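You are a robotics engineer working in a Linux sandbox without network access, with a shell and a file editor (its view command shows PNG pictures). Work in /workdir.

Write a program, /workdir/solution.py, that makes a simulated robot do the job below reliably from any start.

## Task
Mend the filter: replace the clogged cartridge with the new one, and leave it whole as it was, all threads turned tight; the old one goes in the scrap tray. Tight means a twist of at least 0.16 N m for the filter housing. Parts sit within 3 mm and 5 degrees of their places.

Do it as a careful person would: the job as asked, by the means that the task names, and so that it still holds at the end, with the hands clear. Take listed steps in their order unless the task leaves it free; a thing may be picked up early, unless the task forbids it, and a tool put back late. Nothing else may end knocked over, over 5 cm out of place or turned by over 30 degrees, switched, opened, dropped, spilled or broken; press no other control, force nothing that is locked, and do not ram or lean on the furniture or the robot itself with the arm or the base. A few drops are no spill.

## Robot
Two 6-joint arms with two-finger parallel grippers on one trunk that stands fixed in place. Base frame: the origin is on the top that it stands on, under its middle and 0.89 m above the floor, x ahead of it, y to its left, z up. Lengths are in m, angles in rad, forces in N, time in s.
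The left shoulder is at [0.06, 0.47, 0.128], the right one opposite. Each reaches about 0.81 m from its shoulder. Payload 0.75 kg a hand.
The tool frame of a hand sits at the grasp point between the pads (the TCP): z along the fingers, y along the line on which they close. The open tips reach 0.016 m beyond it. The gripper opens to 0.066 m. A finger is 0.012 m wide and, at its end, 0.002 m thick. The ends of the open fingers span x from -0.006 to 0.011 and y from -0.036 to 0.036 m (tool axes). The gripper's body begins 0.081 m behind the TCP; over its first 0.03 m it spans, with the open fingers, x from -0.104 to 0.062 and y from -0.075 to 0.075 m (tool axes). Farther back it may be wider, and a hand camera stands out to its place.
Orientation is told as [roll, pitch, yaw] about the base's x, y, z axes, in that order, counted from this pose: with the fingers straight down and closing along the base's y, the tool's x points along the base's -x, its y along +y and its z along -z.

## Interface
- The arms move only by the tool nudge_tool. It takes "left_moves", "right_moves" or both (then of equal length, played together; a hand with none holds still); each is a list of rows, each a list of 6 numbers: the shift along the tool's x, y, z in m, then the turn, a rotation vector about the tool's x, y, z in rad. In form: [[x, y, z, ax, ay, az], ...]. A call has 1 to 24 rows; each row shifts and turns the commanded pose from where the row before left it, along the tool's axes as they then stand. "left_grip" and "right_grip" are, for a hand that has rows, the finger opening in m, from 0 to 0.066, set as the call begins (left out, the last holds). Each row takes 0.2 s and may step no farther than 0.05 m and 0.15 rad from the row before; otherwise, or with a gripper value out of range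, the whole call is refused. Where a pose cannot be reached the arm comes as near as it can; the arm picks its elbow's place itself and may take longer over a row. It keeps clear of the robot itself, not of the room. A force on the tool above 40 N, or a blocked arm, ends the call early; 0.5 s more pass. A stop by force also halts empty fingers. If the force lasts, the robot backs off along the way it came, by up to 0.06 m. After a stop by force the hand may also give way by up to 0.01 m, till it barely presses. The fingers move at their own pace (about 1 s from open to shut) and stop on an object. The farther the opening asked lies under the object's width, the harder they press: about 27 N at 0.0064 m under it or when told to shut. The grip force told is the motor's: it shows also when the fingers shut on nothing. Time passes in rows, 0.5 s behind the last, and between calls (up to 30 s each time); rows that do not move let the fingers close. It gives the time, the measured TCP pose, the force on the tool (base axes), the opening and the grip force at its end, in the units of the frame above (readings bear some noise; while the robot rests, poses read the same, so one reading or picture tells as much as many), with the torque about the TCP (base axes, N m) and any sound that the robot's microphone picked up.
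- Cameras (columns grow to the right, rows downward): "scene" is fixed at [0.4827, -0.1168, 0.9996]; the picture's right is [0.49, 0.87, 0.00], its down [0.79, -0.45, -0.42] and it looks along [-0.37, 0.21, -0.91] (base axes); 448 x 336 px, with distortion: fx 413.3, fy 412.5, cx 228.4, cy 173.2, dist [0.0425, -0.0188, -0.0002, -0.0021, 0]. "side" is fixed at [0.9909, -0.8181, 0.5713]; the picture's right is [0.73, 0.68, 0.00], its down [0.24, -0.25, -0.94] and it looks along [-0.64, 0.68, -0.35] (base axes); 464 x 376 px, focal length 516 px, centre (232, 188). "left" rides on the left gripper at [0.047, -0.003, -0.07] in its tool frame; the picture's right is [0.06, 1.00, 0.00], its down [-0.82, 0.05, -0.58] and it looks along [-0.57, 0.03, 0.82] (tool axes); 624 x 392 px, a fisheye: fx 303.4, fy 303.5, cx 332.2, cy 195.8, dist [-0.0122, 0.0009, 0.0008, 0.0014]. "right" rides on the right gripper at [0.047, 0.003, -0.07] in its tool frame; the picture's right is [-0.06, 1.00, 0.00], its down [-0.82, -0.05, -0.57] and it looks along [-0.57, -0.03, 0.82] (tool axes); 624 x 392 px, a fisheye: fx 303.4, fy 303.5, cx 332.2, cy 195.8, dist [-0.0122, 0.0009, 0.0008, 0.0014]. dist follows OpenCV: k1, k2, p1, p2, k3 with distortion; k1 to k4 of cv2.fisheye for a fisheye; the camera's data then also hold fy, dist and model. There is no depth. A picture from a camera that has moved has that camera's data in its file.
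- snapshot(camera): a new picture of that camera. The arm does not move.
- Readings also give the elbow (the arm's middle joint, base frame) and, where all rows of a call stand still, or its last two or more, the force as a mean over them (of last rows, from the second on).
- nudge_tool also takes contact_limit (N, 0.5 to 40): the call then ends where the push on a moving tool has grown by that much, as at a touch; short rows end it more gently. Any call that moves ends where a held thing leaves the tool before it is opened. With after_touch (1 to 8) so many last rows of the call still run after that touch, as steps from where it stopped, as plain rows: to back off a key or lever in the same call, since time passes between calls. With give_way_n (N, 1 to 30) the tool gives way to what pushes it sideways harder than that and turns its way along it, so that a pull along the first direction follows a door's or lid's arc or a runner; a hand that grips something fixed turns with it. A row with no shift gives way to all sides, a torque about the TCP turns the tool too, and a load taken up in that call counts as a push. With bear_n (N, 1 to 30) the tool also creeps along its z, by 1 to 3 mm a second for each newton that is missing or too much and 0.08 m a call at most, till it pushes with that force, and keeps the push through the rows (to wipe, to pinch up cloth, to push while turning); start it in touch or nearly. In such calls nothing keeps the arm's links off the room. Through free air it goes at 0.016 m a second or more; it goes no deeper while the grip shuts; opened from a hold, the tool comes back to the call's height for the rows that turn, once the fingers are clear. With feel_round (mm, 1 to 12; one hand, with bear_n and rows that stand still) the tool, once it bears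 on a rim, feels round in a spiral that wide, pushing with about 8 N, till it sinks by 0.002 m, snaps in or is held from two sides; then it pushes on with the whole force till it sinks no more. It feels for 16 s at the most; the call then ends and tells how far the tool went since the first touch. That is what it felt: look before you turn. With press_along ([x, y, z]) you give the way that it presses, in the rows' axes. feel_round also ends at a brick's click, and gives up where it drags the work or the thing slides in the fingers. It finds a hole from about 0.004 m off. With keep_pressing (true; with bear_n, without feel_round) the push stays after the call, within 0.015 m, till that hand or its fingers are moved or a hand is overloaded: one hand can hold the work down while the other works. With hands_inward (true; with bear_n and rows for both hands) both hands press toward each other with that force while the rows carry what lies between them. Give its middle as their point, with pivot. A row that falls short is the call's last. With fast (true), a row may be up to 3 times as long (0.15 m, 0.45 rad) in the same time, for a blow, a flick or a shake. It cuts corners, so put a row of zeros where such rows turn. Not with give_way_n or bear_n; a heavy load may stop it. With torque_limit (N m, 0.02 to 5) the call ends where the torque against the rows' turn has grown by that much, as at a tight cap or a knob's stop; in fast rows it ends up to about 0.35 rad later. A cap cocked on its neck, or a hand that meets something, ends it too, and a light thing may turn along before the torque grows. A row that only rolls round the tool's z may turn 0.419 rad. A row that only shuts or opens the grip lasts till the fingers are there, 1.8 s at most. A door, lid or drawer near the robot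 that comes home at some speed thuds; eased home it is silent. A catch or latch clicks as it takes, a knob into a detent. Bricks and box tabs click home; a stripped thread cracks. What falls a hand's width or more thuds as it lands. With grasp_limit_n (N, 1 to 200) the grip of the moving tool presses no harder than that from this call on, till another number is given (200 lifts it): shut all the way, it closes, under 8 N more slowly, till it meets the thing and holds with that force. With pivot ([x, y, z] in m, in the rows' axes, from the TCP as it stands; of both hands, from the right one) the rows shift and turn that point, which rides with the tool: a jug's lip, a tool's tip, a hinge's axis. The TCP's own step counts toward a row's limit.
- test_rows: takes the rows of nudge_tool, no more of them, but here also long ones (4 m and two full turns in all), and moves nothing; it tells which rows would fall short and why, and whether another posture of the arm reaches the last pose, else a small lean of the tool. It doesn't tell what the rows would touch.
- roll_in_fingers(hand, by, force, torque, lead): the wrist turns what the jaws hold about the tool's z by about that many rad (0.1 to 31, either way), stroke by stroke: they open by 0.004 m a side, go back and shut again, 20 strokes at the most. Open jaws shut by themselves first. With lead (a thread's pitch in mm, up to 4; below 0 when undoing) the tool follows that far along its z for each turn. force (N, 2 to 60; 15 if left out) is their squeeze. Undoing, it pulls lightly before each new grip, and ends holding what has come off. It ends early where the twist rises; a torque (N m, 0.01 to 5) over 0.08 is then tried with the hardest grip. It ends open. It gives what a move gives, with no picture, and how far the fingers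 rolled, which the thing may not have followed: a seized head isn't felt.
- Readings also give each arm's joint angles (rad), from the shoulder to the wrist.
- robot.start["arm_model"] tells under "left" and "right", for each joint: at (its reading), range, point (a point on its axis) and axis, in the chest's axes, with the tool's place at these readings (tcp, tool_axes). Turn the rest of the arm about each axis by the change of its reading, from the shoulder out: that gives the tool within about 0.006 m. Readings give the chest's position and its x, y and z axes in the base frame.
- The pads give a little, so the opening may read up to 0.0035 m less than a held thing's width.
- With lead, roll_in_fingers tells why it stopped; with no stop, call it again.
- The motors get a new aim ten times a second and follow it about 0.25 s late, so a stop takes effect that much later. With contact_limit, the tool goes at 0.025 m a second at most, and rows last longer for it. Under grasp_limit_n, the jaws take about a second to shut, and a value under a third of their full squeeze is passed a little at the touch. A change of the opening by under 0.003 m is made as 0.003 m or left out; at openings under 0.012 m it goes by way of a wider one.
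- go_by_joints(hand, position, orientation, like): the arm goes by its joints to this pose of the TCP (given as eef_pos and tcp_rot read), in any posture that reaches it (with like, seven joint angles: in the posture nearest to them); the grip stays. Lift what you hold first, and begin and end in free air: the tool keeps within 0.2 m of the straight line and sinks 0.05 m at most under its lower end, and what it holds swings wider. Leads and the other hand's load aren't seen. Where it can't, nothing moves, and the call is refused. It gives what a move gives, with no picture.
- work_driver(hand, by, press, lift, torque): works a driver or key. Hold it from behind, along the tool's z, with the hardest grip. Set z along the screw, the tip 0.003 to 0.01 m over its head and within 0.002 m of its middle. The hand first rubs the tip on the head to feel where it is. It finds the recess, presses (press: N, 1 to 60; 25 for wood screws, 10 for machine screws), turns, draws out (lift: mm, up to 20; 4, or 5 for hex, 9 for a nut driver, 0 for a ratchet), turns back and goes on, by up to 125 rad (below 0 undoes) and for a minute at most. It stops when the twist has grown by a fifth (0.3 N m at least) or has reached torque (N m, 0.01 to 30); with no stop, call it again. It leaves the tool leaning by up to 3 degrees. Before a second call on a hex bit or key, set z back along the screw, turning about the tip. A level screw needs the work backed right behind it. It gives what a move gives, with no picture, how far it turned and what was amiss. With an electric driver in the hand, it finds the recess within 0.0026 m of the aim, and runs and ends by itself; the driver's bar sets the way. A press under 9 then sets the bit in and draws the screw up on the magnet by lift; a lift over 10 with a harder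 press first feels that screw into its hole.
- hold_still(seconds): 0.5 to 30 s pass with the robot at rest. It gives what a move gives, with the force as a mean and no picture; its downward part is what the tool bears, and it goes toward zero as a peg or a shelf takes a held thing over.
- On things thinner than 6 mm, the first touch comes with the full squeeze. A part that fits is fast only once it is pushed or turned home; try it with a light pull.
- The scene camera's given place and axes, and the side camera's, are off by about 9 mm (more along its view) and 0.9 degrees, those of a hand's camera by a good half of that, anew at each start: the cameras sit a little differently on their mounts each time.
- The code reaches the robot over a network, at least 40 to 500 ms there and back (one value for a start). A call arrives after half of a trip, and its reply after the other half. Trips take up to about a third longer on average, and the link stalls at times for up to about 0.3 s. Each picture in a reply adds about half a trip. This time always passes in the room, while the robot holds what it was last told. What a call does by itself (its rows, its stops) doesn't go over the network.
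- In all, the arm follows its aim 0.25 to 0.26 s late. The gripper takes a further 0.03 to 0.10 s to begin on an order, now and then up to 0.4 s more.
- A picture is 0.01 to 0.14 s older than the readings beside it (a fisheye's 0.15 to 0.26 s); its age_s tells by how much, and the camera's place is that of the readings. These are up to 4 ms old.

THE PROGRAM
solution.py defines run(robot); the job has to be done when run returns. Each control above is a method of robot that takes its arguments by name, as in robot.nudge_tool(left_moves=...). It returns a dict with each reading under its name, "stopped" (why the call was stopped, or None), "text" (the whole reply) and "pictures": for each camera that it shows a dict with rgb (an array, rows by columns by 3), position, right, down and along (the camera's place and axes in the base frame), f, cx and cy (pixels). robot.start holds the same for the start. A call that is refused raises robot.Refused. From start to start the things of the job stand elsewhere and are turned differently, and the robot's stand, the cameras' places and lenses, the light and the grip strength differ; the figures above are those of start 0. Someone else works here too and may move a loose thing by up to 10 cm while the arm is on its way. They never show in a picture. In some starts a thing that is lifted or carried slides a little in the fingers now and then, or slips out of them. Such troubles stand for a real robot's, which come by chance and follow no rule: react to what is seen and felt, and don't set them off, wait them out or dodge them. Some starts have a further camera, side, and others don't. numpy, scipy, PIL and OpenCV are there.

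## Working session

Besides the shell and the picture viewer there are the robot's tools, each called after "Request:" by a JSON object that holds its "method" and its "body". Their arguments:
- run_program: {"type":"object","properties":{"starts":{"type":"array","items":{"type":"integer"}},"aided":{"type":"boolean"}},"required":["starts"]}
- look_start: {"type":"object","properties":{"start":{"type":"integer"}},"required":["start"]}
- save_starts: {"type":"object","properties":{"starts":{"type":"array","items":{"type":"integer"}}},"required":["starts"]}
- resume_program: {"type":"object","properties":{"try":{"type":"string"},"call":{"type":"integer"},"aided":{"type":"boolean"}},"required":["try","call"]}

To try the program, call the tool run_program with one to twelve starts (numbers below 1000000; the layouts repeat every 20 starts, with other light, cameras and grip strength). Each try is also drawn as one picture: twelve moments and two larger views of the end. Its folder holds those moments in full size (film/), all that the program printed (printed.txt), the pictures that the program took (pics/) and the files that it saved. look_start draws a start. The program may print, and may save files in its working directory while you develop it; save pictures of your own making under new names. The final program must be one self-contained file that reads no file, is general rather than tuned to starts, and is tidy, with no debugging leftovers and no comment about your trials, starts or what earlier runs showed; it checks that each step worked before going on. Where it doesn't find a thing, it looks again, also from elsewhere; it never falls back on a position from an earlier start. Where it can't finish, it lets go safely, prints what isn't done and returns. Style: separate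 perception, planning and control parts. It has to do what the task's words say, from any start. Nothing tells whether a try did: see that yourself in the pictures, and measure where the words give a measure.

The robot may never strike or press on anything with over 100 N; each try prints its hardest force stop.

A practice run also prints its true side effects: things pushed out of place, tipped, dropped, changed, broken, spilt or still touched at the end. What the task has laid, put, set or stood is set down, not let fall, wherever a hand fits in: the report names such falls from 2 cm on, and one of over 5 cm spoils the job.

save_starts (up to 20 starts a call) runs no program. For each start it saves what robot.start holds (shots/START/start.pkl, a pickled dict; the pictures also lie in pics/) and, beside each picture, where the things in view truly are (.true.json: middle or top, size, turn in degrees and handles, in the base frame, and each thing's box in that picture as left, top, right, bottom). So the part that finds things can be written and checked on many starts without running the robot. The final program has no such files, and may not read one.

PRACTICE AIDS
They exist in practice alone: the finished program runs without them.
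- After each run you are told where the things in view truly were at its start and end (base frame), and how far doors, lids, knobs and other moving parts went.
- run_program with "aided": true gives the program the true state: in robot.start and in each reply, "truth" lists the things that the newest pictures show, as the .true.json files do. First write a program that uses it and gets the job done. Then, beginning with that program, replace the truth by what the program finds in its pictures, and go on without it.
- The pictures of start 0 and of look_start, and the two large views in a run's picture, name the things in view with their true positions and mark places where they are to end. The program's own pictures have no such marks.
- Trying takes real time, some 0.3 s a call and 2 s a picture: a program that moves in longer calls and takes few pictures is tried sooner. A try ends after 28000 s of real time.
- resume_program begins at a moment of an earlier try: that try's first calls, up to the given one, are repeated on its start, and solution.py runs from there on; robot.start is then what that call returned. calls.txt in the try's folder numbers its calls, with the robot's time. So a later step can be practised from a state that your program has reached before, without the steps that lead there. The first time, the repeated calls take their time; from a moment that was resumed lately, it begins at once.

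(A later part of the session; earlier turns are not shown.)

View /workdir/v/a.png

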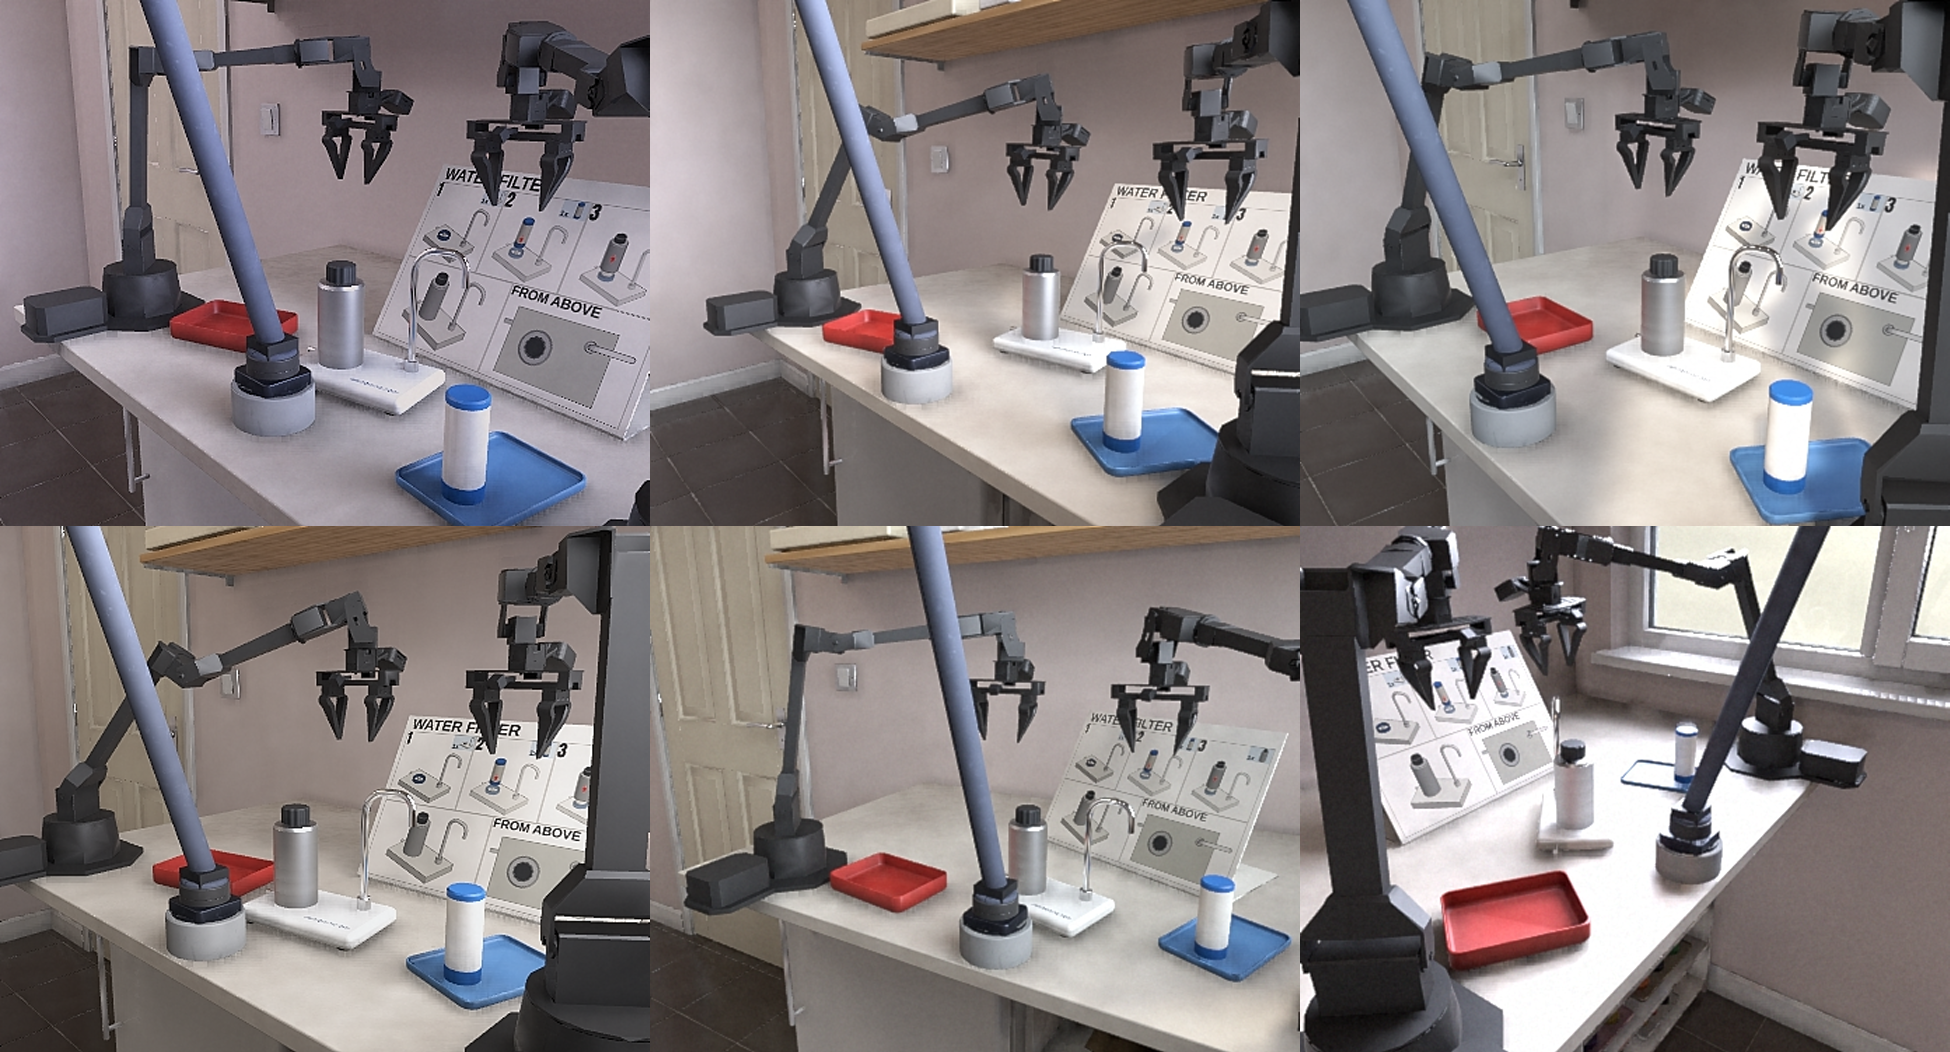

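View /workdir/v/b.png

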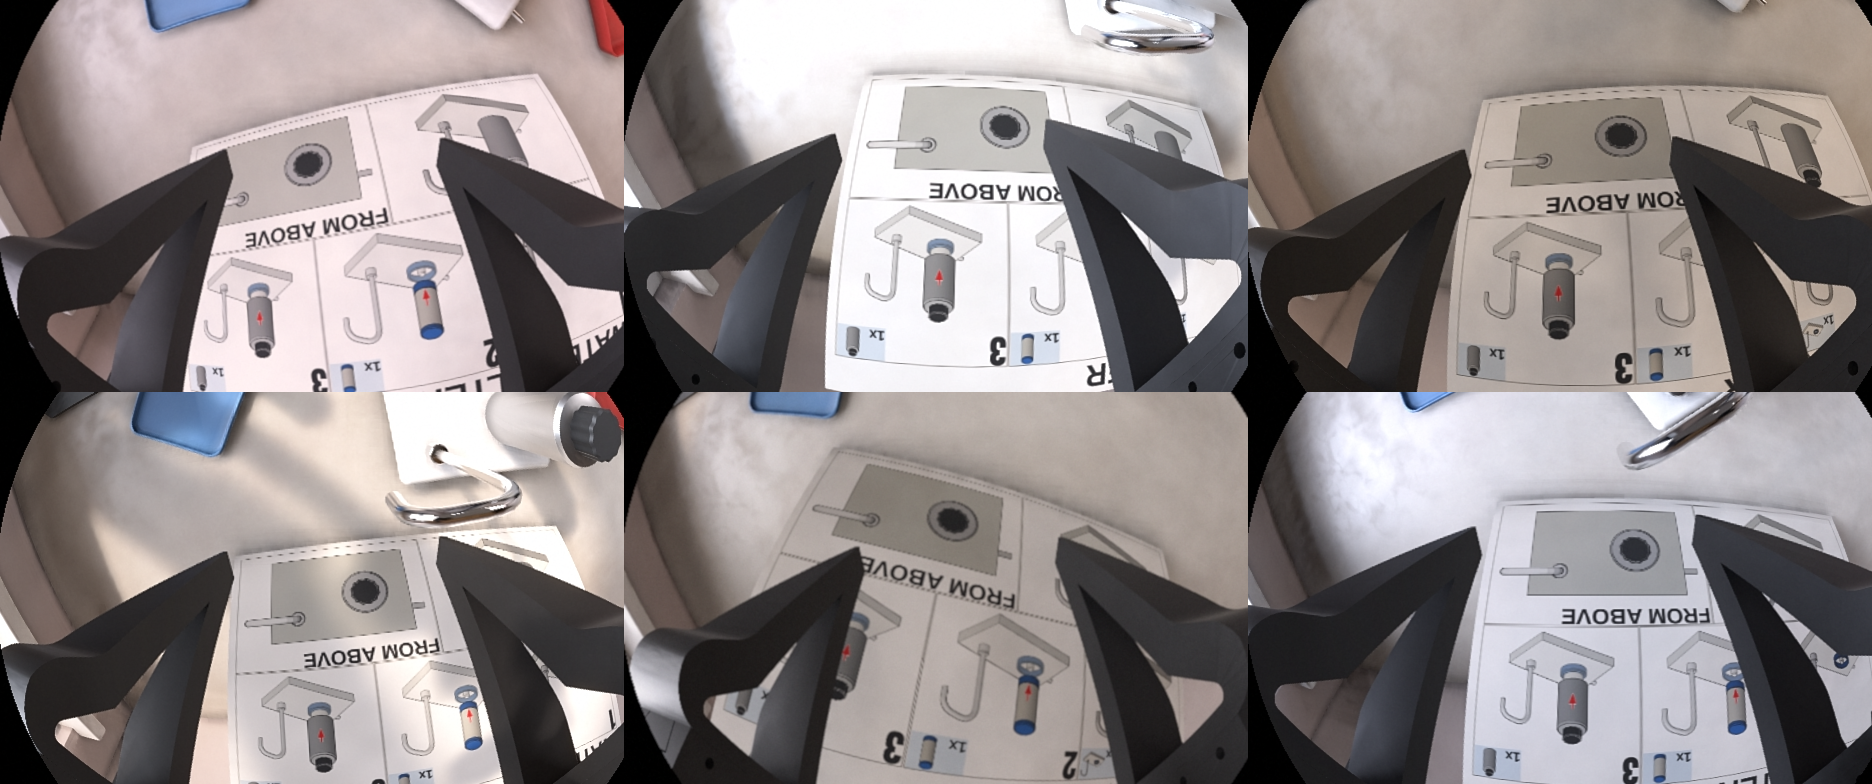

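```bash
mkdir -p /workdir/dev; cd /workdir; cat > dev/base.py <<'EOF'
import numpy as np, cv2, pickle, time
from scipy.spatial.transform import Rotation as Rot
np.set_printoptions(precision=4, suppress=True, linewidth=200)
R0 = np.diag([-1., 1., -1.])
def rpy2R(r): return Rot.from_euler('xyz', r).as_matrix() @ R0
def R2rpy(R): return Rot.from_matrix(R @ R0).as_euler('xyz')
class Dev:
    def __init__(s, robot):
        s.r = robot; s.last = robot.start; s.log = []
        s.cmd = {h: s.pose(h) for h in ('left', 'right')}
        s.truth = {}
        s.upd(robot.start)
    def upd(s, rep):
        if 'left_eef_pos' in rep: s.last = rep
        for t in rep.get('truth', []) or []: s.truth[t['name']] = t
        return rep
    def pose(s, h): return np.array(s.last[h+'_eef_pos']), rpy2R(s.last[h+'_tcp_rot'])
    def show(s, h, tag=''):
        l = s.last; p, R = s.pose(h)
        print(tag, h, 't', l['t'], 'pos', p, 'rot', np.array(l[h+'_tcp_rot']), 'err', (p-s.cmd[h][0])*1000, 'F', l[h+'_ft_force'], 'T', l[h+'_ft_torque'], 'gap', l[h+'_finger_gap'], l[h+'_grasp_force'], 'stop', l['stopped'])
    def rows(s, h, p, R, step=0.04, astep=0.14):
        p0, Ra = s.cmd[h]
        rv = Rot.from_matrix(Ra.T @ R).as_rotvec()
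        n = int(max(1, np.ceil(np.linalg.norm(p-p0)/step), np.ceil(np.linalg.norm(rv)/astep)))
        rows = []
        for i in range(n):
            Ri = Ra @ Rot.from_rotvec(rv*i/n).as_matrix()
            rows.append([*map(float, Ri.T @ (p-p0)/n), *map(float, rv/n)])
        return rows
    def move(s, h, p, R=None, step=0.04, astep=0.14, grip=None, rest=0, **kw):
        p = np.array(p, float)
        if R is None: R = s.cmd[h][1]
        rows = s.rows(h, p, R, step, astep) + [[0.]*6]*rest
        if grip is not None: kw[h+'_grip'] = grip
        for i in range(0, len(rows), 24):
            rep = s.upd(s.r.nudge_tool(**{h+'_moves': rows[i:i+24]}, **kw))
            if rep['stopped']: break
        s.cmd[h] = (p, R)
        s.show(h, 'move')
        if rep['stopped']:
            s.cmd[h] = s.pose(h)
        return rep
    def snap(s, cam, tag=''):
        rep = s.upd(s.r.snapshot(camera=cam))
        s.log.append(dict(tag=tag, cam=cam, pic=rep['pictures'][cam], read={k: v for k, v in s.last.items() if k != 'pictures'}, truth=dict(s.truth)))
        return rep['pictures'][cam]
    def save(s, name='log.pkl'):
        pickle.dump(s.log, open(name, 'wb'))
EOF
cat > dev/e1.py <<'EOF'
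def run(robot):
    d = Dev(robot)
    print(robot.start.keys()); print(d.truth)
    H = np.array(d.truth['filter housing']['centre'])
    h = 'left'
    d.move('right', [0.3, -0.3, 0.33], rpy2R([0, 0, 0]))
    rep = d.move(h, d.cmd[h][0]+[0, 0, 0.08], rpy2R([0, 0, 0]))
    print(rep['text']); print(rep.keys(), rep['pictures'].keys())
    rep = d.move(h, [H[0], H[1], 0.28], rpy2R([0, 0, -np.pi/2]))
    d.snap(h)
    print(robot.snapshot(camera='side')['text'])
    for z in (0.22, 0.19):
        d.move(h, [H[0], H[1], z]); d.snap(h)
    d.move(h, [H[0], H[1], 0.19], rest=3); d.snap(h)
    rep = d.upd(robot.hold_still(seconds=2)); d.show(h); print(rep['text'])
    d.move(h, [H[0], H[1]+0.08, 0.2]); d.snap(h)
    d.move(h, [H[0], H[1]+0.12, 0.14]); d.snap(h)
    d.move(h, [H[0], H[1]+0.12, 0.14], grip=0.03, rest=5); d.snap(h)
    d.move(h, [H[0], H[1]+0.12, 0.14], grip=0.0, rest=5); d.snap(h)
    d.snap('side'); d.snap('scene')
    d.save()
EOF
cat dev/base.py dev/e1.py > solution.py
```

```text
(no output)
```

Request:
{"method": "run_program", "body": {"starts": [8], "aided": true}}

```text
start 8: the program ran to its end; ended at 28 s after 22 calls; force stops 0; side effects: none; picture: runs/002_start8/film.png
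truly, at the start (base frame, m): water filter base middle [0.262, -0.024, 0.098], turned -82.0 degrees; new cartridge middle [0.155, -0.275, 0.057], turned -120.0 degrees; filter housing middle [0.255, 0.022, 0.093], turned -82.0 degrees; scrap top [0.171, 0.239, 0.004], turned -92.0 degrees; water filter leaflet middle [0.492, -0.077, 0.133], turned -88.0 degrees; blue saucer tray middle [0.188, -0.294, 0.006], turned -120.0 degrees; scrap tray middle [0.171, 0.239, 0.015], turned -92.0 degrees
truly, at the end (base frame, m): water filter base middle [0.262, -0.024, 0.098], turned -82.0 degrees; new cartridge middle [0.155, -0.275, 0.057], turned -120.0 degrees; filter housing middle [0.255, 0.022, 0.093], turned -82.0 degrees; scrap top [0.171, 0.239, 0.004], turned -92.0 degrees; scrap tray middle [0.171, 0.239, 0.015], turned -92.0 degrees; water filter leaflet middle [0.492, -0.077, 0.133], turned -88.0 degrees; blue saucer tray middle [0.188, -0.294, 0.006], turned -120.0 degrees
_joint angles', 'left_elbow', 'right_eef_pos', 'right_tcp_rot', 'right_ft_force', 'right_ft_torque', 'right_finger_gap', 'right_grasp_force', 'right_joint angles', 'right_elbow', "left joints allow a turn about the tool's z of", 'chest position', 'chest axes', 'truth', 'pictures']) dict_keys([])
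move left t 6.3 pos [0.2563 0.0215 0.2812] rot [ 0.002  0.004 -1.557] err [ 1.3 -0.5  1.2] F [-4.6, 10.8, -5.5] T [-0.09, 0.05, 0.06] gap 0.0661 0.1 stop None
taken
move left t 8.9 pos [0.2579 0.0183 0.2127] rot [-0.002  0.017 -1.562] err [ 2.9 -3.7 -7.3] F [7.4, -15.4, 5.4] T [0.02, -0.01, -0.03] gap 0.0661 0.0 stop None
move left t 10.5 pos [0.2573 0.0181 0.1813] rot [-0.002  0.017 -1.564] err [ 2.3 -3.9 -8.7] F [6.6, -14.1, 2.1] T [-0.01, 0.02, 0.07] gap 0.0661 0.0 stop None
move left t 12.8 pos [0.2572 0.0185 0.1812] rot [-0.002  0.016 -1.564] err [ 2.2 -3.5 -8.8] F [6.0, -13.6, 2.2] T [0.06, 0.07, 0.06] gap 0.0661 0.0 stop None
 left t 16.4 pos [0.2571 0.0189 0.1817] rot [-0.002  0.016 -1.564] err [ 2.1 -3.1 -8.3] F [4.4, -12.0, 2.6] T [0.09, 0.06, 0.09] gap 0.0661 0.0 stop None
t: 16.4
left_eef_pos: [0.2571, 0.0189, 0.1817]
left_tcp_rot: [-0.002, 0.016, -1.564]
left_ft_force: [4.4, -12.0, 2.6]
left_mean force: [4.9, -12.04, 2.46]
left_ft_torque: [0.09, 0.06, 0.09]
left_finger_gap: 0.0661
left_grasp_force: 0.0
left_joint angles: [1.161, 0.501, 0.0, 1.009, -0.005, 1.649, -0.403]
left_elbow: [0.1381, 0.2901, 0.3629]
right_eef_pos: [0.3007, -0.2996, 0.3269]
right_tcp_rot: [0.003, 0.007, 0.0]
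right_ft_force: [1.5, 1.3, -1.6]
right_mean force: [0.99, 1.4, -1.11]
right_ft_torque: [0.01, -0.03, -0.07]
right_finger_gap: 0.0661
right_grasp_force: 0.2
right_joint angles: [0.611, -0.161, 0.0, 1.417, 0.007, 1.89, 0.613]
right_elbow: [0.0689, -0.4639, 0.434]
chest position: [-0.0001, 0.0, 0.128]
chest axes: [[1.0, 0.0, 0.0], [0.0, 1.0, 0.0], [0.0, 0.0, 1.0]]
move left t 17.9 pos [0.2539 0.0997 0.1956] rot [ 0.     0.009 -1.567] err [-1.1 -2.3 -4.4] F [5.1, -9.0, 2.1] T [0.06, 0.0, 0.1] gap 0.0661 0.0 stop None
move left t 19.9 pos [0.2522 0.1391 0.1347] rot [ 0.     0.009 -1.567] err [-2.8 -2.9 -5.3] F [3.7, -7.7, 0.4] T [0.03, -0.05, 0.05] gap 0.0661 0.0 stop None
move left t 23.1 pos [0.252  0.14   0.1342] rot [ 0.     0.009 -1.567] err [-3.  -2.  -5.8] F [3.4, -5.0, 0.1] T [-0.08, 0.02, 0.06] gap 0.03 0.1 stop None
move left t 26.2 pos [0.2519 0.1403 0.1342] rot [ 0.002  0.009 -1.567] err [-3.1 -1.7 -5.8] F [2.3, -6.8, -1.1] T [-0.08, 0.02, 0.07] gap 0.0 19.3 stop None
```

```bash
cd /workdir; ls -R runs/002_start8; head -c 5000 runs/002_start8/printed.txt; cat runs/002_start8/calls.txt | cut -c1-200; python3 -c "
import pickle,numpy as np,cv2
L=pickle.load(open('runs/002_start8/log.pkl','rb'))
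ims=[l['pic']['rgb'] for l in L if l['cam']=='left']
ims+= [np.zeros_like(ims[0])]*(9-len(ims))
cv2.imwrite('v/a.png',np.vstack([np.hstack(ims[i*3:i*3+3]) for i in range(3)])[:,:,::-1])
"
```

```text
runs/002_start8:
calls.txt
film
film.png
log.pkl
pics
printed.txt
solution.py

runs/002_start8/film:
00_0s.png
01_6s.png
02_6s.png
03_13s.png
04_13s.png
05_18s.png
06_18s.png
07_23s.png
08_23s.png
09_28s.png
10_28s.png
11_28s.png

runs/002_start8/pics:
000_left.json
000_left.png
000_right.json
000_right.png
000_scene.json
000_scene.png
000_side.json
000_side.png
005_left.json
005_left.png
006_side.json
006_side.png
008_left.json
008_left.png
010_left.json
010_left.png
013_left.json
013_left.png
017_left.json
017_left.png
019_left.json
019_left.png
022_left.json
022_left.png
024_left.json
024_left.png
025_side.json
025_side.png
026_scene.json
026_scene.png
dict_keys(['stopped', 'text', 't', 'left_eef_pos', 'left_tcp_rot', 'left_ft_force', 'left_ft_torque', 'left_finger_gap', 'left_grasp_force', 'left_joint angles', 'left_elbow', 'right_eef_pos', 'right_tcp_rot', 'right_ft_force', 'right_ft_torque', 'right_finger_gap', 'right_grasp_force', 'right_joint angles', 'right_elbow', 'chest position', 'chest axes', 'truth', 'pictures', 'arm_model'])
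{'water filter base': {'name': 'water filter base', 'centre': [0.262, -0.024, 0.098], 'size': [0.246, 0.124, 0.196], 'yaw': -82.0, 'tilt': 0, 'foot_top_z': [0.0, 0.196]}, 'new cartridge': {'name': 'new cartridge', 'centre': [0.155, -0.275, 0.057], 'size': [0.042, 0.042, 0.105], 'yaw': -120.0, 'tilt': 0, 'foot_top_z': [0.004, 0.109]}, 'filter housing': {'name': 'filter housing', 'centre': [0.255, 0.022, 0.093], 'size': [0.062, 0.062, 0.136], 'yaw': -82.0, 'tilt': 0, 'foot_top_z': [0.025, 0.161]}, 'scrap': {'name': 'scrap', 'top': [0.171, 0.239, 0.004], 'size': [0.164, 0.124], 'yaw': -92.0}, 'water filter leaflet': {'name': 'water filter leaflet', 'centre': [0.492, -0.077, 0.133], 'size': [0.42, 0.193, 0.265], 'yaw': -88.0, 'tilt': 0, 'foot_top_z': [0.0, 0.265]}, 'blue saucer tray': {'name': 'blue saucer tray', 'centre': [0.188, -0.294, 0.006], 'size': [0.12, 0.16, 0.011], 'yaw': -120.0, 'tilt': 0, 'foot_top_z': [0.0, 0.011]}, 'scrap tray': {'name': 'scrap tray', 'centre': [0.171, 0.239, 0.015], 'size': [0.17, 0.13, 0.03], 'yaw': -92.0, 'tilt': 0, 'foot_top_z': [0.0, 0.03]}}
move right t 1.6 pos [ 0.3016 -0.2987  0.3241] rot [-0.002  0.011  0.   ] err [ 1.6  1.3 -5.9] F [0.3, 0.6, -3.4] T [0.04, -0.07, -0.08] gap 0.0661 0.0 stop None
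move left t 3.1 pos [0.3256 0.1347 0.3256] rot [-0.002  0.002 -0.003] err [-2.6  2.9 -0.9] F [-7.9, 8.9, -9.9] T [0.03, -0.03, -0.07] gap 0.0661 0.1 stop None
t: 3.1
left_eef_pos: [0.3256, 0.1347, 0.3256]
left_tcp_rot: [-0.002, 0.002, -0.003]
left_ft_force: [-7.9, 8.9, -9.9]
left_ft_torque: [0.03, -0.03, -0.07]
left_finger_gap: 0.0661
left_grasp_force: 0.1
left_joint angles: [0.901, 0.358, 0.0, 0.738, 0.003, 2.046, 0.897]
left_elbow: [0.16, 0.3442, 0.3881]
right_eef_pos: [0.3008, -0.2992, 0.3248]
right_tcp_rot: [-0.002, 0.012, 0.0]
right_ft_force: [0.2, 1.8, -3.3]
right_ft_torque: [0.0, -0.13, -0.13]
right_finger_gap: 0.0661
right_grasp_force: 0.1
right_joint angles: [0.613, -0.159, 0.0, 1.421, 0.007, 1.89, 0.613]
right_elbow: [0.0691, -0.4629, 0.4337]
left joints allow a turn about the tool's z of: [3.84, -2.094]
chest position: [-0.0001, 0.0, 0.128]
chest axes: [[1.0, 0.0, 0.0], [0.0, 1.0, 0.0], [0.0, 0.0, 1.0]]
dict_keys(['stopped', 'text', 't', 'left_eef_pos', 'left_tcp_rot', 'left_ft_force', 'left_ft_torque', 'left_finger_gap', 'left_grasp_force', 'left_joint angles', 'left_elbow', 'right_eef_pos', 'right_tcp_rot', 'right_ft_force', 'right_ft_torque', 'right_finger_gap', 'right_grasp_force', 'right_joint angles', 'right_elbow', "left joints allow a turn about the tool's z of", 'chest position', 'chest axes', 'truth', 'pictures']) dict_keys([])
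move left t 6.3 pos [0.2563 0.0215 0.2812] rot [ 0.002  0.004 -1.557] err [ 1.3 -0.5  1.2] F [-4.6, 10.8, -5.5] T [-0.09, 0.05, 0.06] gap 0.0661 0.1 stop None
taken
move left t 8.9 pos [0.2579 0.0183 0.2127] rot [-0.002  0.017 -1.562] err [ 2.9 -3.7 -7.3] F [7.4, -15.4, 5.4] T [0.02, -0.01, -0.03] gap 0.0661 0.0 stop None
move left t 10.5 pos [0.2573 0.0181 0.1813] rot [-0.002  0.017 -1.564] err [ 2.3 -3.9 -8.7] F [6.6, -14.1, 2.1] T [-0.01, 0.02, 0.07] gap 0.0661 0.0 stop None
move left t 12.8 pos [0.2572 0.0185 0.1812] rot [-0.002  0.016 -1.564] err [ 2.2 -3.5 -8.8] F [6.0, -13.6, 2.2] T [0.06, 0.07, 0.06] gap 0.0661 0.0 stop None
 left t 16.4 pos [0.2571 0.0189 0.1817] rot [-0.002  0.016 -1.564] err [ 2.1 -3.1 -8.3] F [4.4, -12.0, 2.6] T [0.09, 0.06, 0.09] gap 0.0661 0.0 stop None
t: 16.4
left_eef_pos: [0.2571, 0.0189, 0.1817]
left_tcp_rot: [-0.002, 0.016, -1.564]
left_ft_force: [4.4, -12.0, 2.6]
left_mean force: [4.9, -12.04, 2.46]
left_ft_torque: [0.09, 0.06, 0.09]
left_finger_gap: 0.0661
left_grasp_force: 0.0
left_joint angles: [1.161, 0.501, 0.0, 1.009, -0.005, 1.649, -0.403]
left_elbow: [0.1381, 0.2901, 0.3629]
right_eef_pos: [0.3007, -0.2996, 0.3269]
right_tcp_rot: [0.003, 0.007, 0.0]
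right_ft_force: [1.5, 1.3, -1.6]
right_mean force: [0.99, 1.4, -1.11]
right_ft_torque: [0.01, -0.03, -0.07]
right_finger_gap: 0.0661
right_grasp_force: 0.2
right_joint angles: [0.611, -0.161, 0.0, 1.417, 0.007, 1.89, 0.613]
right_elbow: [0.0689, -0.4639, 0.434]
chest position: [-0.0001, 0.0, 0.128]
chest axes: [[1.0, 0.0, 0.0], [0.0, 1.0, 0.0], [0.0, 0.0, 1.0]]
move left t 17.9 pos [0.2539 0.0997 0.1956] rot [ 0.     0.009 -1.567] err [-1.1 -2.3 -4.4] F [5.1, -9.0, 2.1] T [0.06, 0.0, 0.1] gap 0.0661 0.0 stop None
move left t 19.9 pos [0.2522 0.1391 0.1347] rot [ 0.     0.009 -1.567] err [-2.8 -2.9 -5.3] F [3.7, -7.7, 0.4] T [0.03, -0.05, 0.05] gap 0.0661 0.0 stop None
move left t 23.1 pos [0.252  0.14   0.1342] rot [ 0.     0.009 -1.567] err [-3.  -2.  -5.8] F [1 1.6 s nudge_tool
2 3.1 s nudge_tool
3 6.3 s nudge_tool
4 6.7 s snapshot
5 7.3 s snapshot
6 8.9 s nudge_tool
7 9.2 s snapshot
8 10.5 s nudge_tool
9 10.9 s snapshot
10 12.8 s nudge_tool
11 13.3 s snapshot
12 16.4 s hold_still
13 17.9 s nudge_tool
14 18.3 s snapshot
15 19.9 s nudge_tool
16 20.2 s snapshot
17 23.1 s nudge_tool
18 23.5 s snapshot
19 26.2 s nudge_tool
20 26.6 s snapshot
21 27.1 s snapshot
22 27.7 s snapshot
```

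View /workdir/v/a.png

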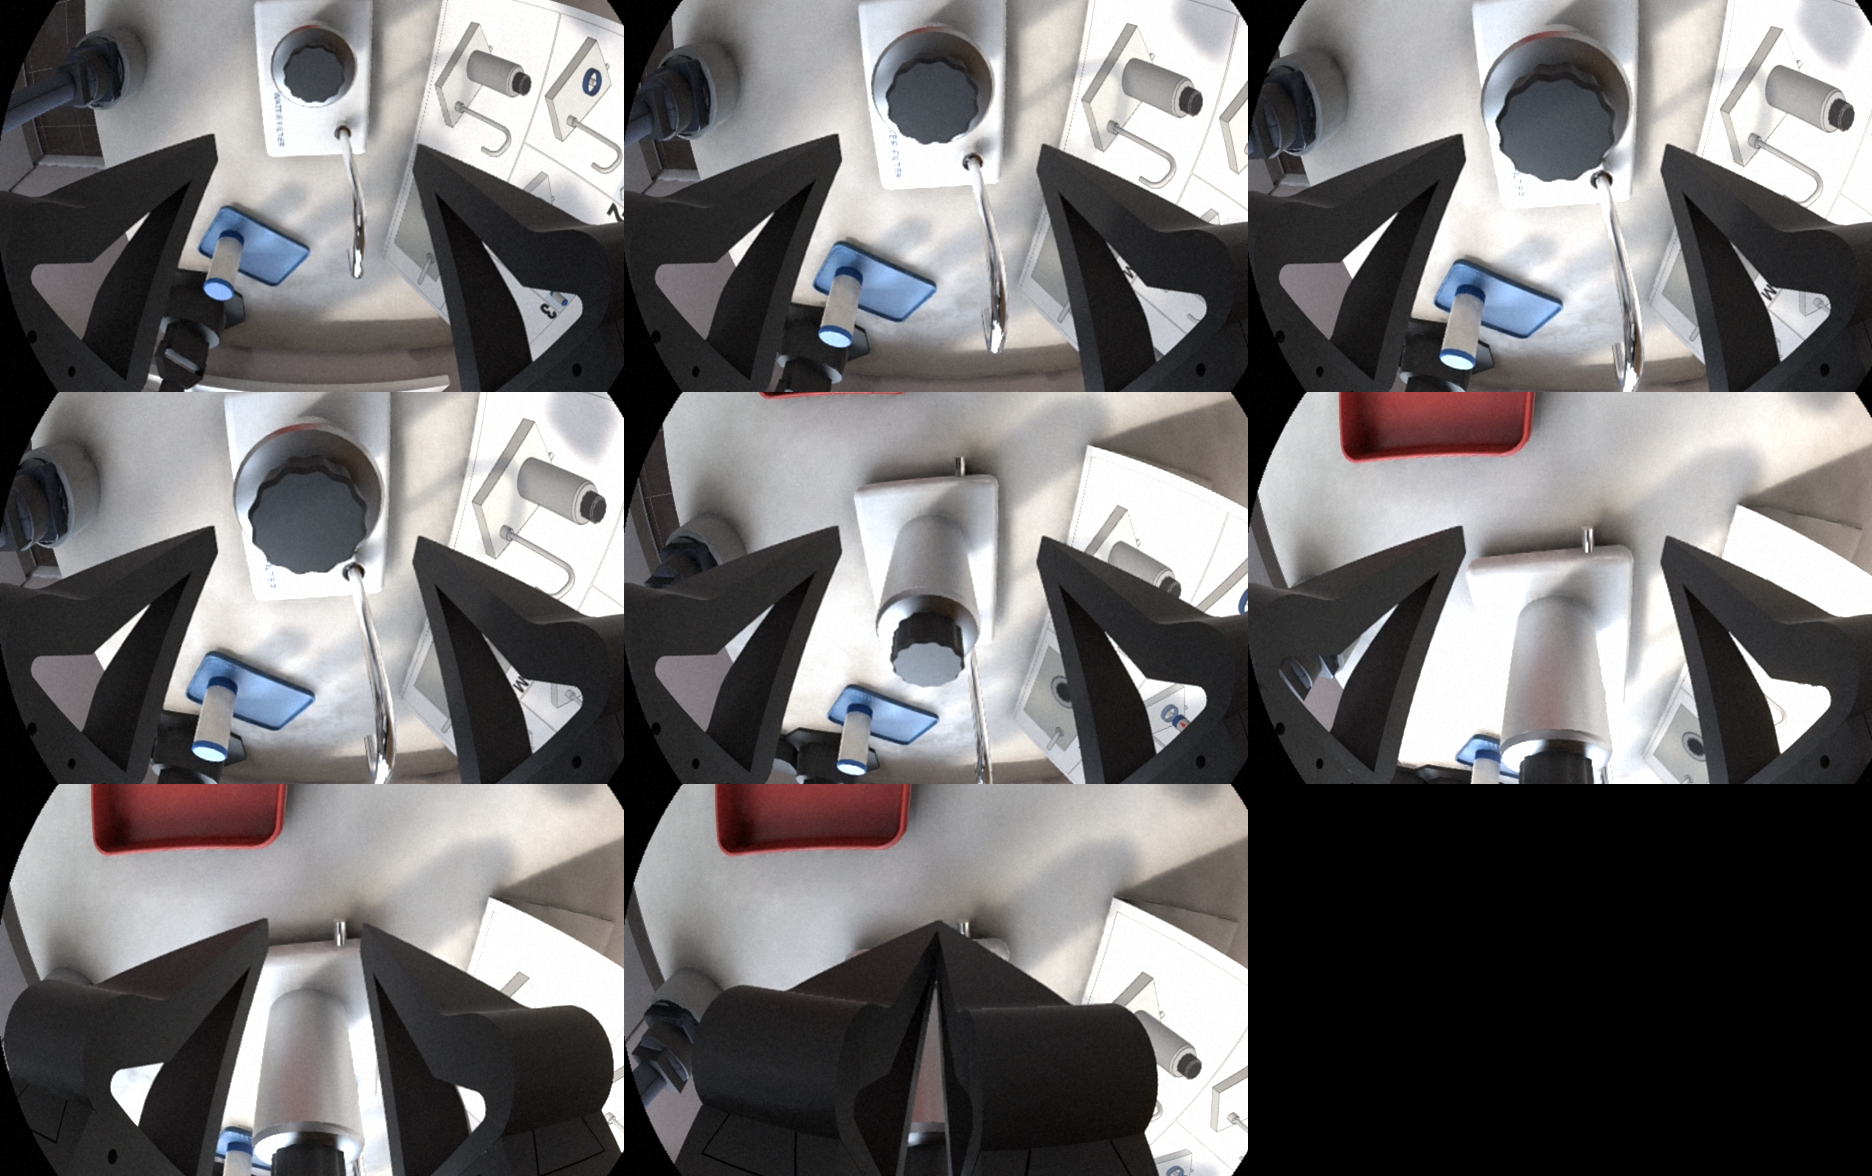

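```bash
cd /workdir; cat > dev/geo.py <<'EOF'
import numpy as np, cv2
def camR(p): return np.array([p['right'], p['down'], p['along']], float)
def proj_c(p, X):
    X = np.atleast_2d(X); f = p['f']; fy = p.get('fy', f); d = p.get('dist')
    if p.get('model') == 'fisheye':
        r = np.hypot(X[:, 0], X[:, 1]); th = np.arctan2(r, X[:, 2]); t2 = th*th
        td = th*(1+t2*(d[0]+t2*(d[1]+t2*(d[2]+t2*d[3])))); s = td/np.maximum(r, 1e-12)
        x, y = X[:, 0]*s, X[:, 1]*s
    else:
        x, y = X[:, 0]/X[:, 2], X[:, 1]/X[:, 2]
        if d is not None:
            r2 = x*x+y*y; k = 1+r2*(d[0]+r2*(d[1]+r2*d[4]))
            x, y = x*k+2*d[2]*x*y+d[3]*(r2+2*x*x), y*k+d[2]*(r2+2*y*y)+2*d[3]*x*y
    return np.c_[f*x+p['cx'], fy*y+p['cy']]
def proj(p, X): return proj_c(p, (np.atleast_2d(X)-p['position']) @ camR(p).T)
def circ(c, r, n=60):
    a = np.linspace(0, 2*np.pi, n); return np.array(c)+r*np.c_[np.cos(a), np.sin(a), 0*a]
def big(p, k=2): return cv2.resize(p['rgb'], None, fx=k, fy=k, interpolation=cv2.INTER_CUBIC)
def draw(im, uv, k=2, col=(0, 255, 0)):
    cv2.polylines(im, [np.round(((uv+.5)*k-.5)*16).astype(np.int32)], False, col, 1, cv2.LINE_AA, 4)
def dots(im, uv, k=2, col=(0, 255, 0), r=1):
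    for u in uv: cv2.circle(im, tuple(np.round(((u+.5)*k-.5)*16).astype(int)), r*16, col, -1, cv2.LINE_AA, 4)
def mosaic(ims, n, name):
    h = max(i.shape[0] for i in ims); w = max(i.shape[1] for i in ims)
    ims = [np.pad(i, ((0, h-i.shape[0]), (0, w-i.shape[1]), (0, 0))) for i in ims]
    ims += [np.zeros_like(ims[0])]*(-len(ims) % n)
    cv2.imwrite(name, np.vstack([np.hstack(ims[i:i+n]) for i in range(0, len(ims), n)])[:, :, ::-1])
EOF
python3 -c "
import sys; sys.path.insert(0,'dev')
from geo import *; from base import *
L=pickle.load(open('runs/002_start8/log.pkl','rb'))
ims=[]
for l in [L[i] for i in (0,2,4,5)]:
    p=l['pic']; im=big(p,1.5)
    for z,r in ((.025,.031),(.14,.031),(.161,.02)): draw(im,proj(p,circ([.255,.022,z],r)),1.5)
    for z in (.004,.109): draw(im,proj(p,circ([.155,-.275,z],.021)),1.5)
    P=np.array(l['read']['left_eef_pos']);R=rpy2R(l['read']['left_tcp_rot'])
    for s in(-1,1): draw(im,proj(p,P+np.array([[-.006,s*.033,.016],[.011,s*.033,.016],[0,s*.033,0]])@R.T),1.5,(255,0,0))
    print(R.T@(p['position']-P), camR(p)@R)
    ims.append(im)
mosaic(ims,2,'v/a.png')
"
```

```text
[ 0.0479 -0.0027 -0.0706] [[ 0.0568  0.9984 -0.0015]
 [-0.8168  0.0456 -0.575 ]
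 [-0.574   0.034   0.8182]]
[ 0.0481 -0.003  -0.0704] [[ 0.0595  0.9982 -0.0014]
 [-0.8165  0.0479 -0.5754]
 [-0.5743  0.0352  0.8179]]
[ 0.0487 -0.0033 -0.0699] [[ 0.0592  0.9983 -0.0013]
 [-0.8174  0.0477 -0.5742]
 [-0.5731  0.035   0.8187]]
[ 0.0484 -0.0033 -0.07  ] [[ 0.0578  0.9983 -0.0014]
 [-0.816   0.0465 -0.5762]
 [-0.5751  0.0343  0.8174]]
```

View /workdir/v/a.png

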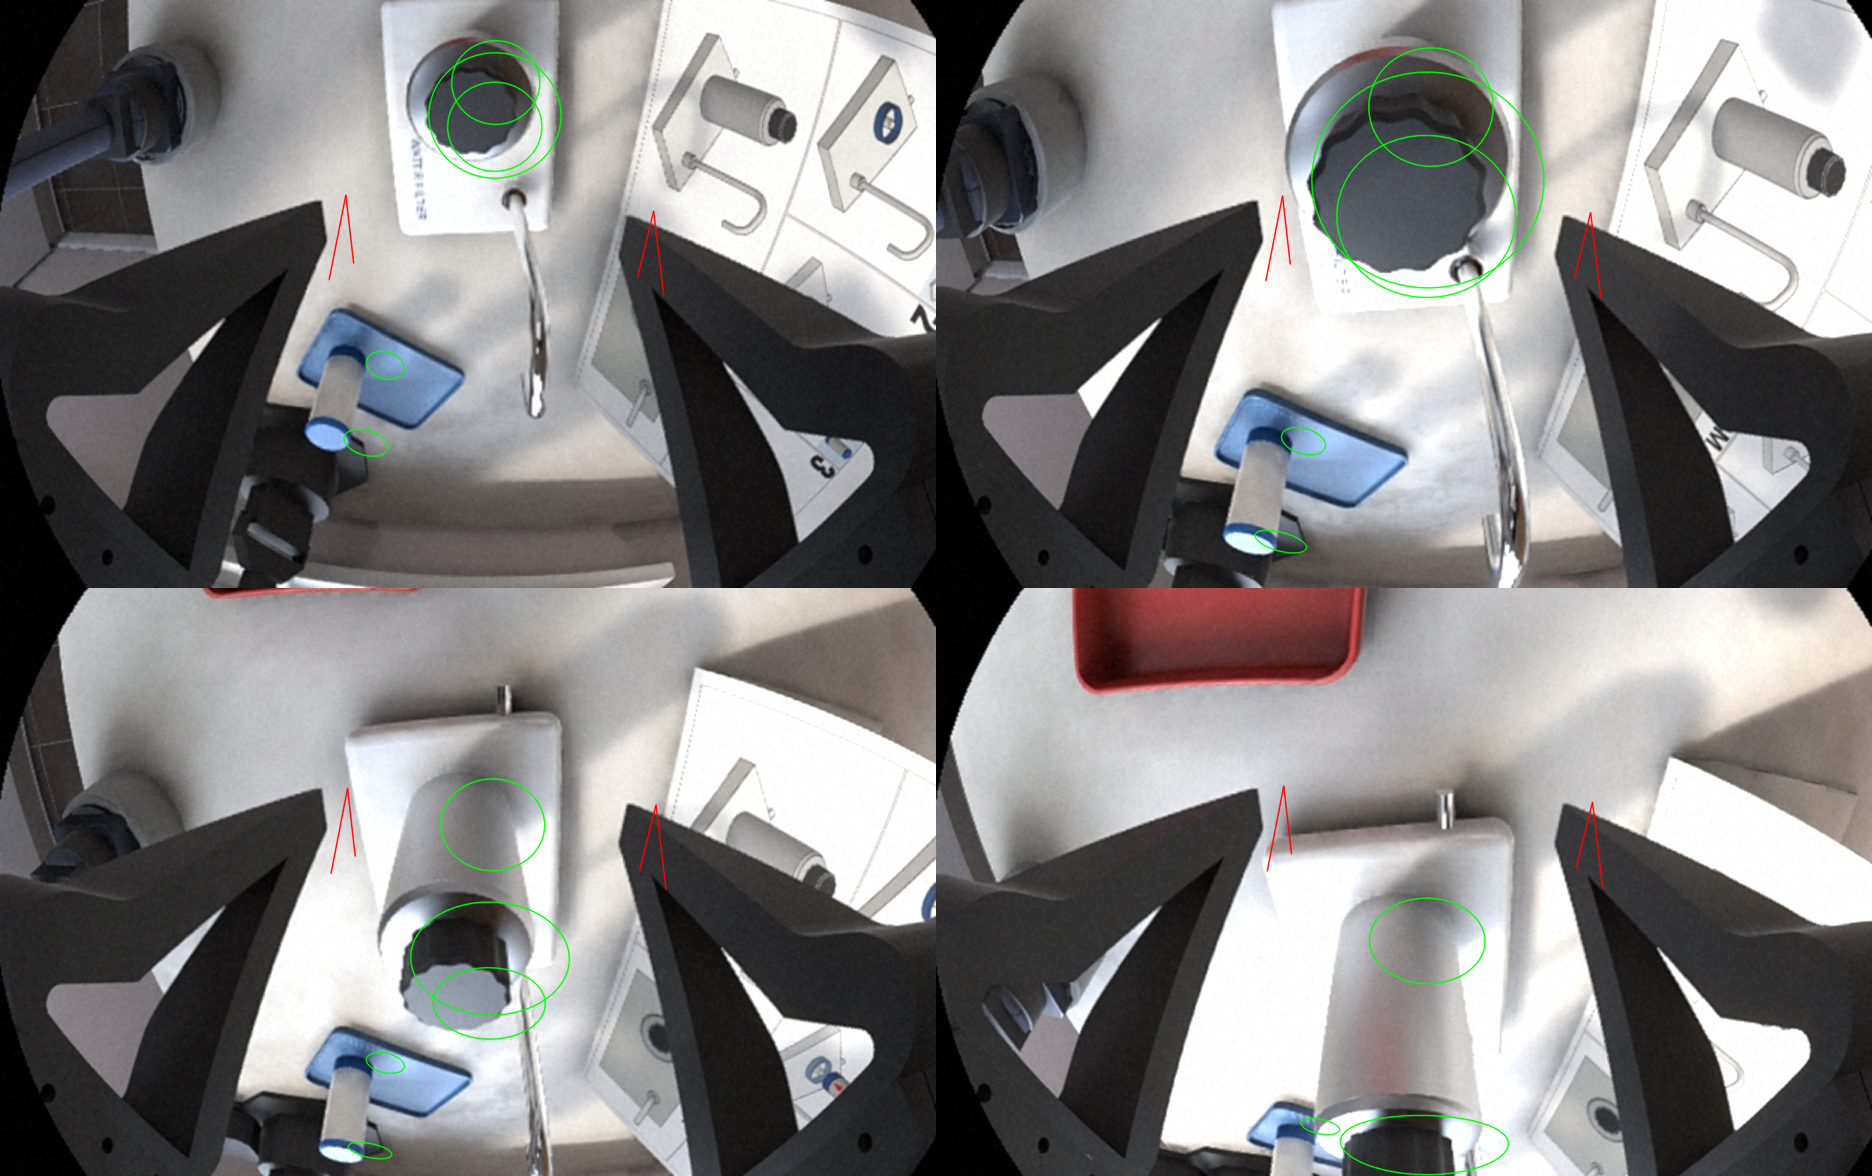

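```bash
cd /workdir; cat >> dev/base.py <<'EOF'
    def goto(s, h, p, R=None, it=3, tol=0.0008, **kw):
        p = np.array(p, float)
        if R is None: R = s.cmd[h][1]
        s.move(h, p, R, **kw)
        for i in range(it):
            q, Q = s.pose(h)
            if np.linalg.norm(q-p) < tol: break
            s.move(h, s.cmd[h][0]+p-q, R @ Q.T @ s.cmd[h][1])
def look(at, frm, up=(0, 0, 1)):
    """tool pose whose camera sits at frm and looks at 'at' (a bit above the picture's middle)"""
    a = np.array(at, float)-frm; a /= np.linalg.norm(a)
    y = np.cross(a, up); y /= np.linalg.norm(y)
    x = np.cross(y, a)
    R = np.c_[x, y, a]
    return R
EOF
cat > dev/e2.py <<'EOF'
def run(robot):
    d = Dev(robot)
    H = np.array(d.truth['filter housing']['centre'])
    h = 'left'
    d.move('right', [0.25, -0.25, 0.30], rpy2R([0, 0, 0]))
    d.move(h, d.cmd[h][0]+[0, 0, 0.05], rpy2R([0, 0, 0]))
    d.move('right', [0.20, -0.16, 0.24], rpy2R([0, 0, 1.2]))
    d.snap('right')
    d.move('right', [0.18, -0.15, 0.15], rpy2R([0, 0, 1.2]))
    d.snap('right')
    d.move(h, [H[0], H[1]+0.012, 0.28], rpy2R([0, 0, -np.pi/2]))
    d.goto(h, [H[0]+0.001, H[1]+0.009, 0.19], rpy2R([0, 0, -np.pi/2]))
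    d.snap(h); d.snap('right')
    d.move(h, d.cmd[h][0]+[0, 0, -0.03]); d.snap(h); d.snap('right')
    d.save()
EOF
cat dev/base.py dev/e2.py > solution.py
cat > dev/show.py <<'EOF'
import sys, glob; sys.path.insert(0,'/workdir/dev')
from geo import *; from base import *
r=sorted(glob.glob('/workdir/runs/%s*'%(sys.argv[1] if sys.argv[1]!='-' else '')))[-1]
L=pickle.load(open(r+'/log.pkl','rb'))
idx=eval(sys.argv[2]) if len(sys.argv)>2 and sys.argv[2]!='-' else range(len(L))
k=float(sys.argv[3]) if len(sys.argv)>3 else 1
n=int(sys.argv[4]) if len(sys.argv)>4 else 3
ims=[]
for i in idx:
    im=big(L[i]['pic'],k); cv2.putText(im,f"{i} {L[i]['cam']} {L[i]['tag']}",(5,15),0,.5,(255,255,0),1); ims.append(im)
mosaic(ims,n,'/workdir/v/a.png'); print(r,len(L))
EOF
```

```text
(no output)
```

Request:
{"method": "run_program", "body": {"starts": [8], "aided": true}}

```text
start 8: the program ran to its end; ended at 20 s after 16 calls; force stops 0; side effects: none; picture: runs/003_start8/film.png
truly, at the start (base frame, m): water filter base middle [0.262, -0.024, 0.098], turned -82.0 degrees; new cartridge middle [0.155, -0.275, 0.057], turned -120.0 degrees; filter housing middle [0.255, 0.022, 0.093], turned -82.0 degrees; scrap top [0.171, 0.239, 0.004], turned -92.0 degrees; water filter leaflet middle [0.492, -0.077, 0.133], turned -88.0 degrees; blue saucer tray middle [0.188, -0.294, 0.006], turned -120.0 degrees; scrap tray middle [0.171, 0.239, 0.015], turned -92.0 degrees
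truly, at the end (base frame, m): water filter base middle [0.262, -0.024, 0.098], turned -82.0 degrees; new cartridge middle [0.155, -0.275, 0.057], turned -120.0 degrees; filter housing middle [0.255, 0.022, 0.093], turned -82.0 degrees; scrap top [0.171, 0.239, 0.004], turned -92.0 degrees; blue saucer tray middle [0.188, -0.294, 0.006], turned -120.0 degrees; water filter leaflet middle [0.492, -0.077, 0.133], turned -88.0 degrees; scrap tray middle [0.171, 0.239, 0.015], turned -92.0 degrees
move right t 1.4 pos [ 0.2492 -0.2468  0.3003] rot [ 0.005 -0.002  0.   ] err [-0.8  3.2  0.3] F [3.1, 5.1, 4.1] T [0.13, -0.02, -0.05] gap 0.0661 0.0 stop None
move left t 2.6 pos [0.3264 0.1335 0.2969] rot [ 0.     0.004 -0.003] err [-1.8  1.7  0.4] F [-7.4, 8.2, -8.4] T [0.02, -0.04, -0.08] gap 0.0661 0.1 stop None
move right t 5.3 pos [ 0.2004 -0.1618  0.2438] rot [-0.003 -0.012  1.187] err [ 0.4 -1.8  3.8] F [0.7, 1.0, 3.6] T [-0.08, 0.07, -0.05] gap 0.0661 0.1 stop None
move right t 7.5 pos [ 0.1796 -0.1504  0.1555] rot [-0.005 -0.012  1.197] err [-0.4 -0.4  5.5] F [0.2, 0.3, 2.8] T [-0.03, 0.04, 0.05] gap 0.0661 0.0 stop None
move left t 11.4 pos [0.2555 0.0347 0.2795] rot [ 0.     0.003 -1.559] err [ 0.5  0.7 -0.5] F [-6.9, 14.3, -9.9] T [-0.06, 0.04, 0.03] gap 0.0661 0.0 stop None
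move left t 12.9 pos [0.2584 0.0288 0.1888] rot [ 0.002  0.004 -1.564] err [ 2.4 -2.2 -1.2] F [5.9, -12.5, 4.7] T [-0.17, 0.07, 0.13] gap 0.0661 0.0 stop None
move left t 14.1 pos [0.2569 0.0312 0.1872] rot [ 0.001  0.    -1.564] err [ 3.3 -2.  -4. ] F [7.0, -12.3, 5.4] T [-0.04, 0.14, 0.19] gap 0.0661 0.1 stop None
move left t 15.3 pos [0.2569 0.0327 0.1872] rot [ 0.002  0.004 -1.567] err [ 4.2 -0.3 -6.8] F [4.1, -7.6, 1.6] T [-0.22, 0.16, 0.21] gap 0.0661 0.1 stop None
move left t 16.4 pos [0.2545 0.0334 0.191 ] rot [-0.003  0.01  -1.574] err [ 2.7  2.1 -5.8] F [-2.8, 7.4, -4.2] T [-0.03, -0.1, 0.05] gap 0.0661 0.0 stop None
move left t 18.5 pos [0.257  0.0279 0.1784] rot [ 0.014 -0.035 -1.572] err [ 5.2 -3.4 11.6] F [5.6, -7.6, 11.6] T [-0.81, 0.3, 0.13] gap 0.0661 0.2 stop None
```

```bash
cd /workdir; python3 dev/show.py -
```

```text
/workdir/runs/003_start8 6
```

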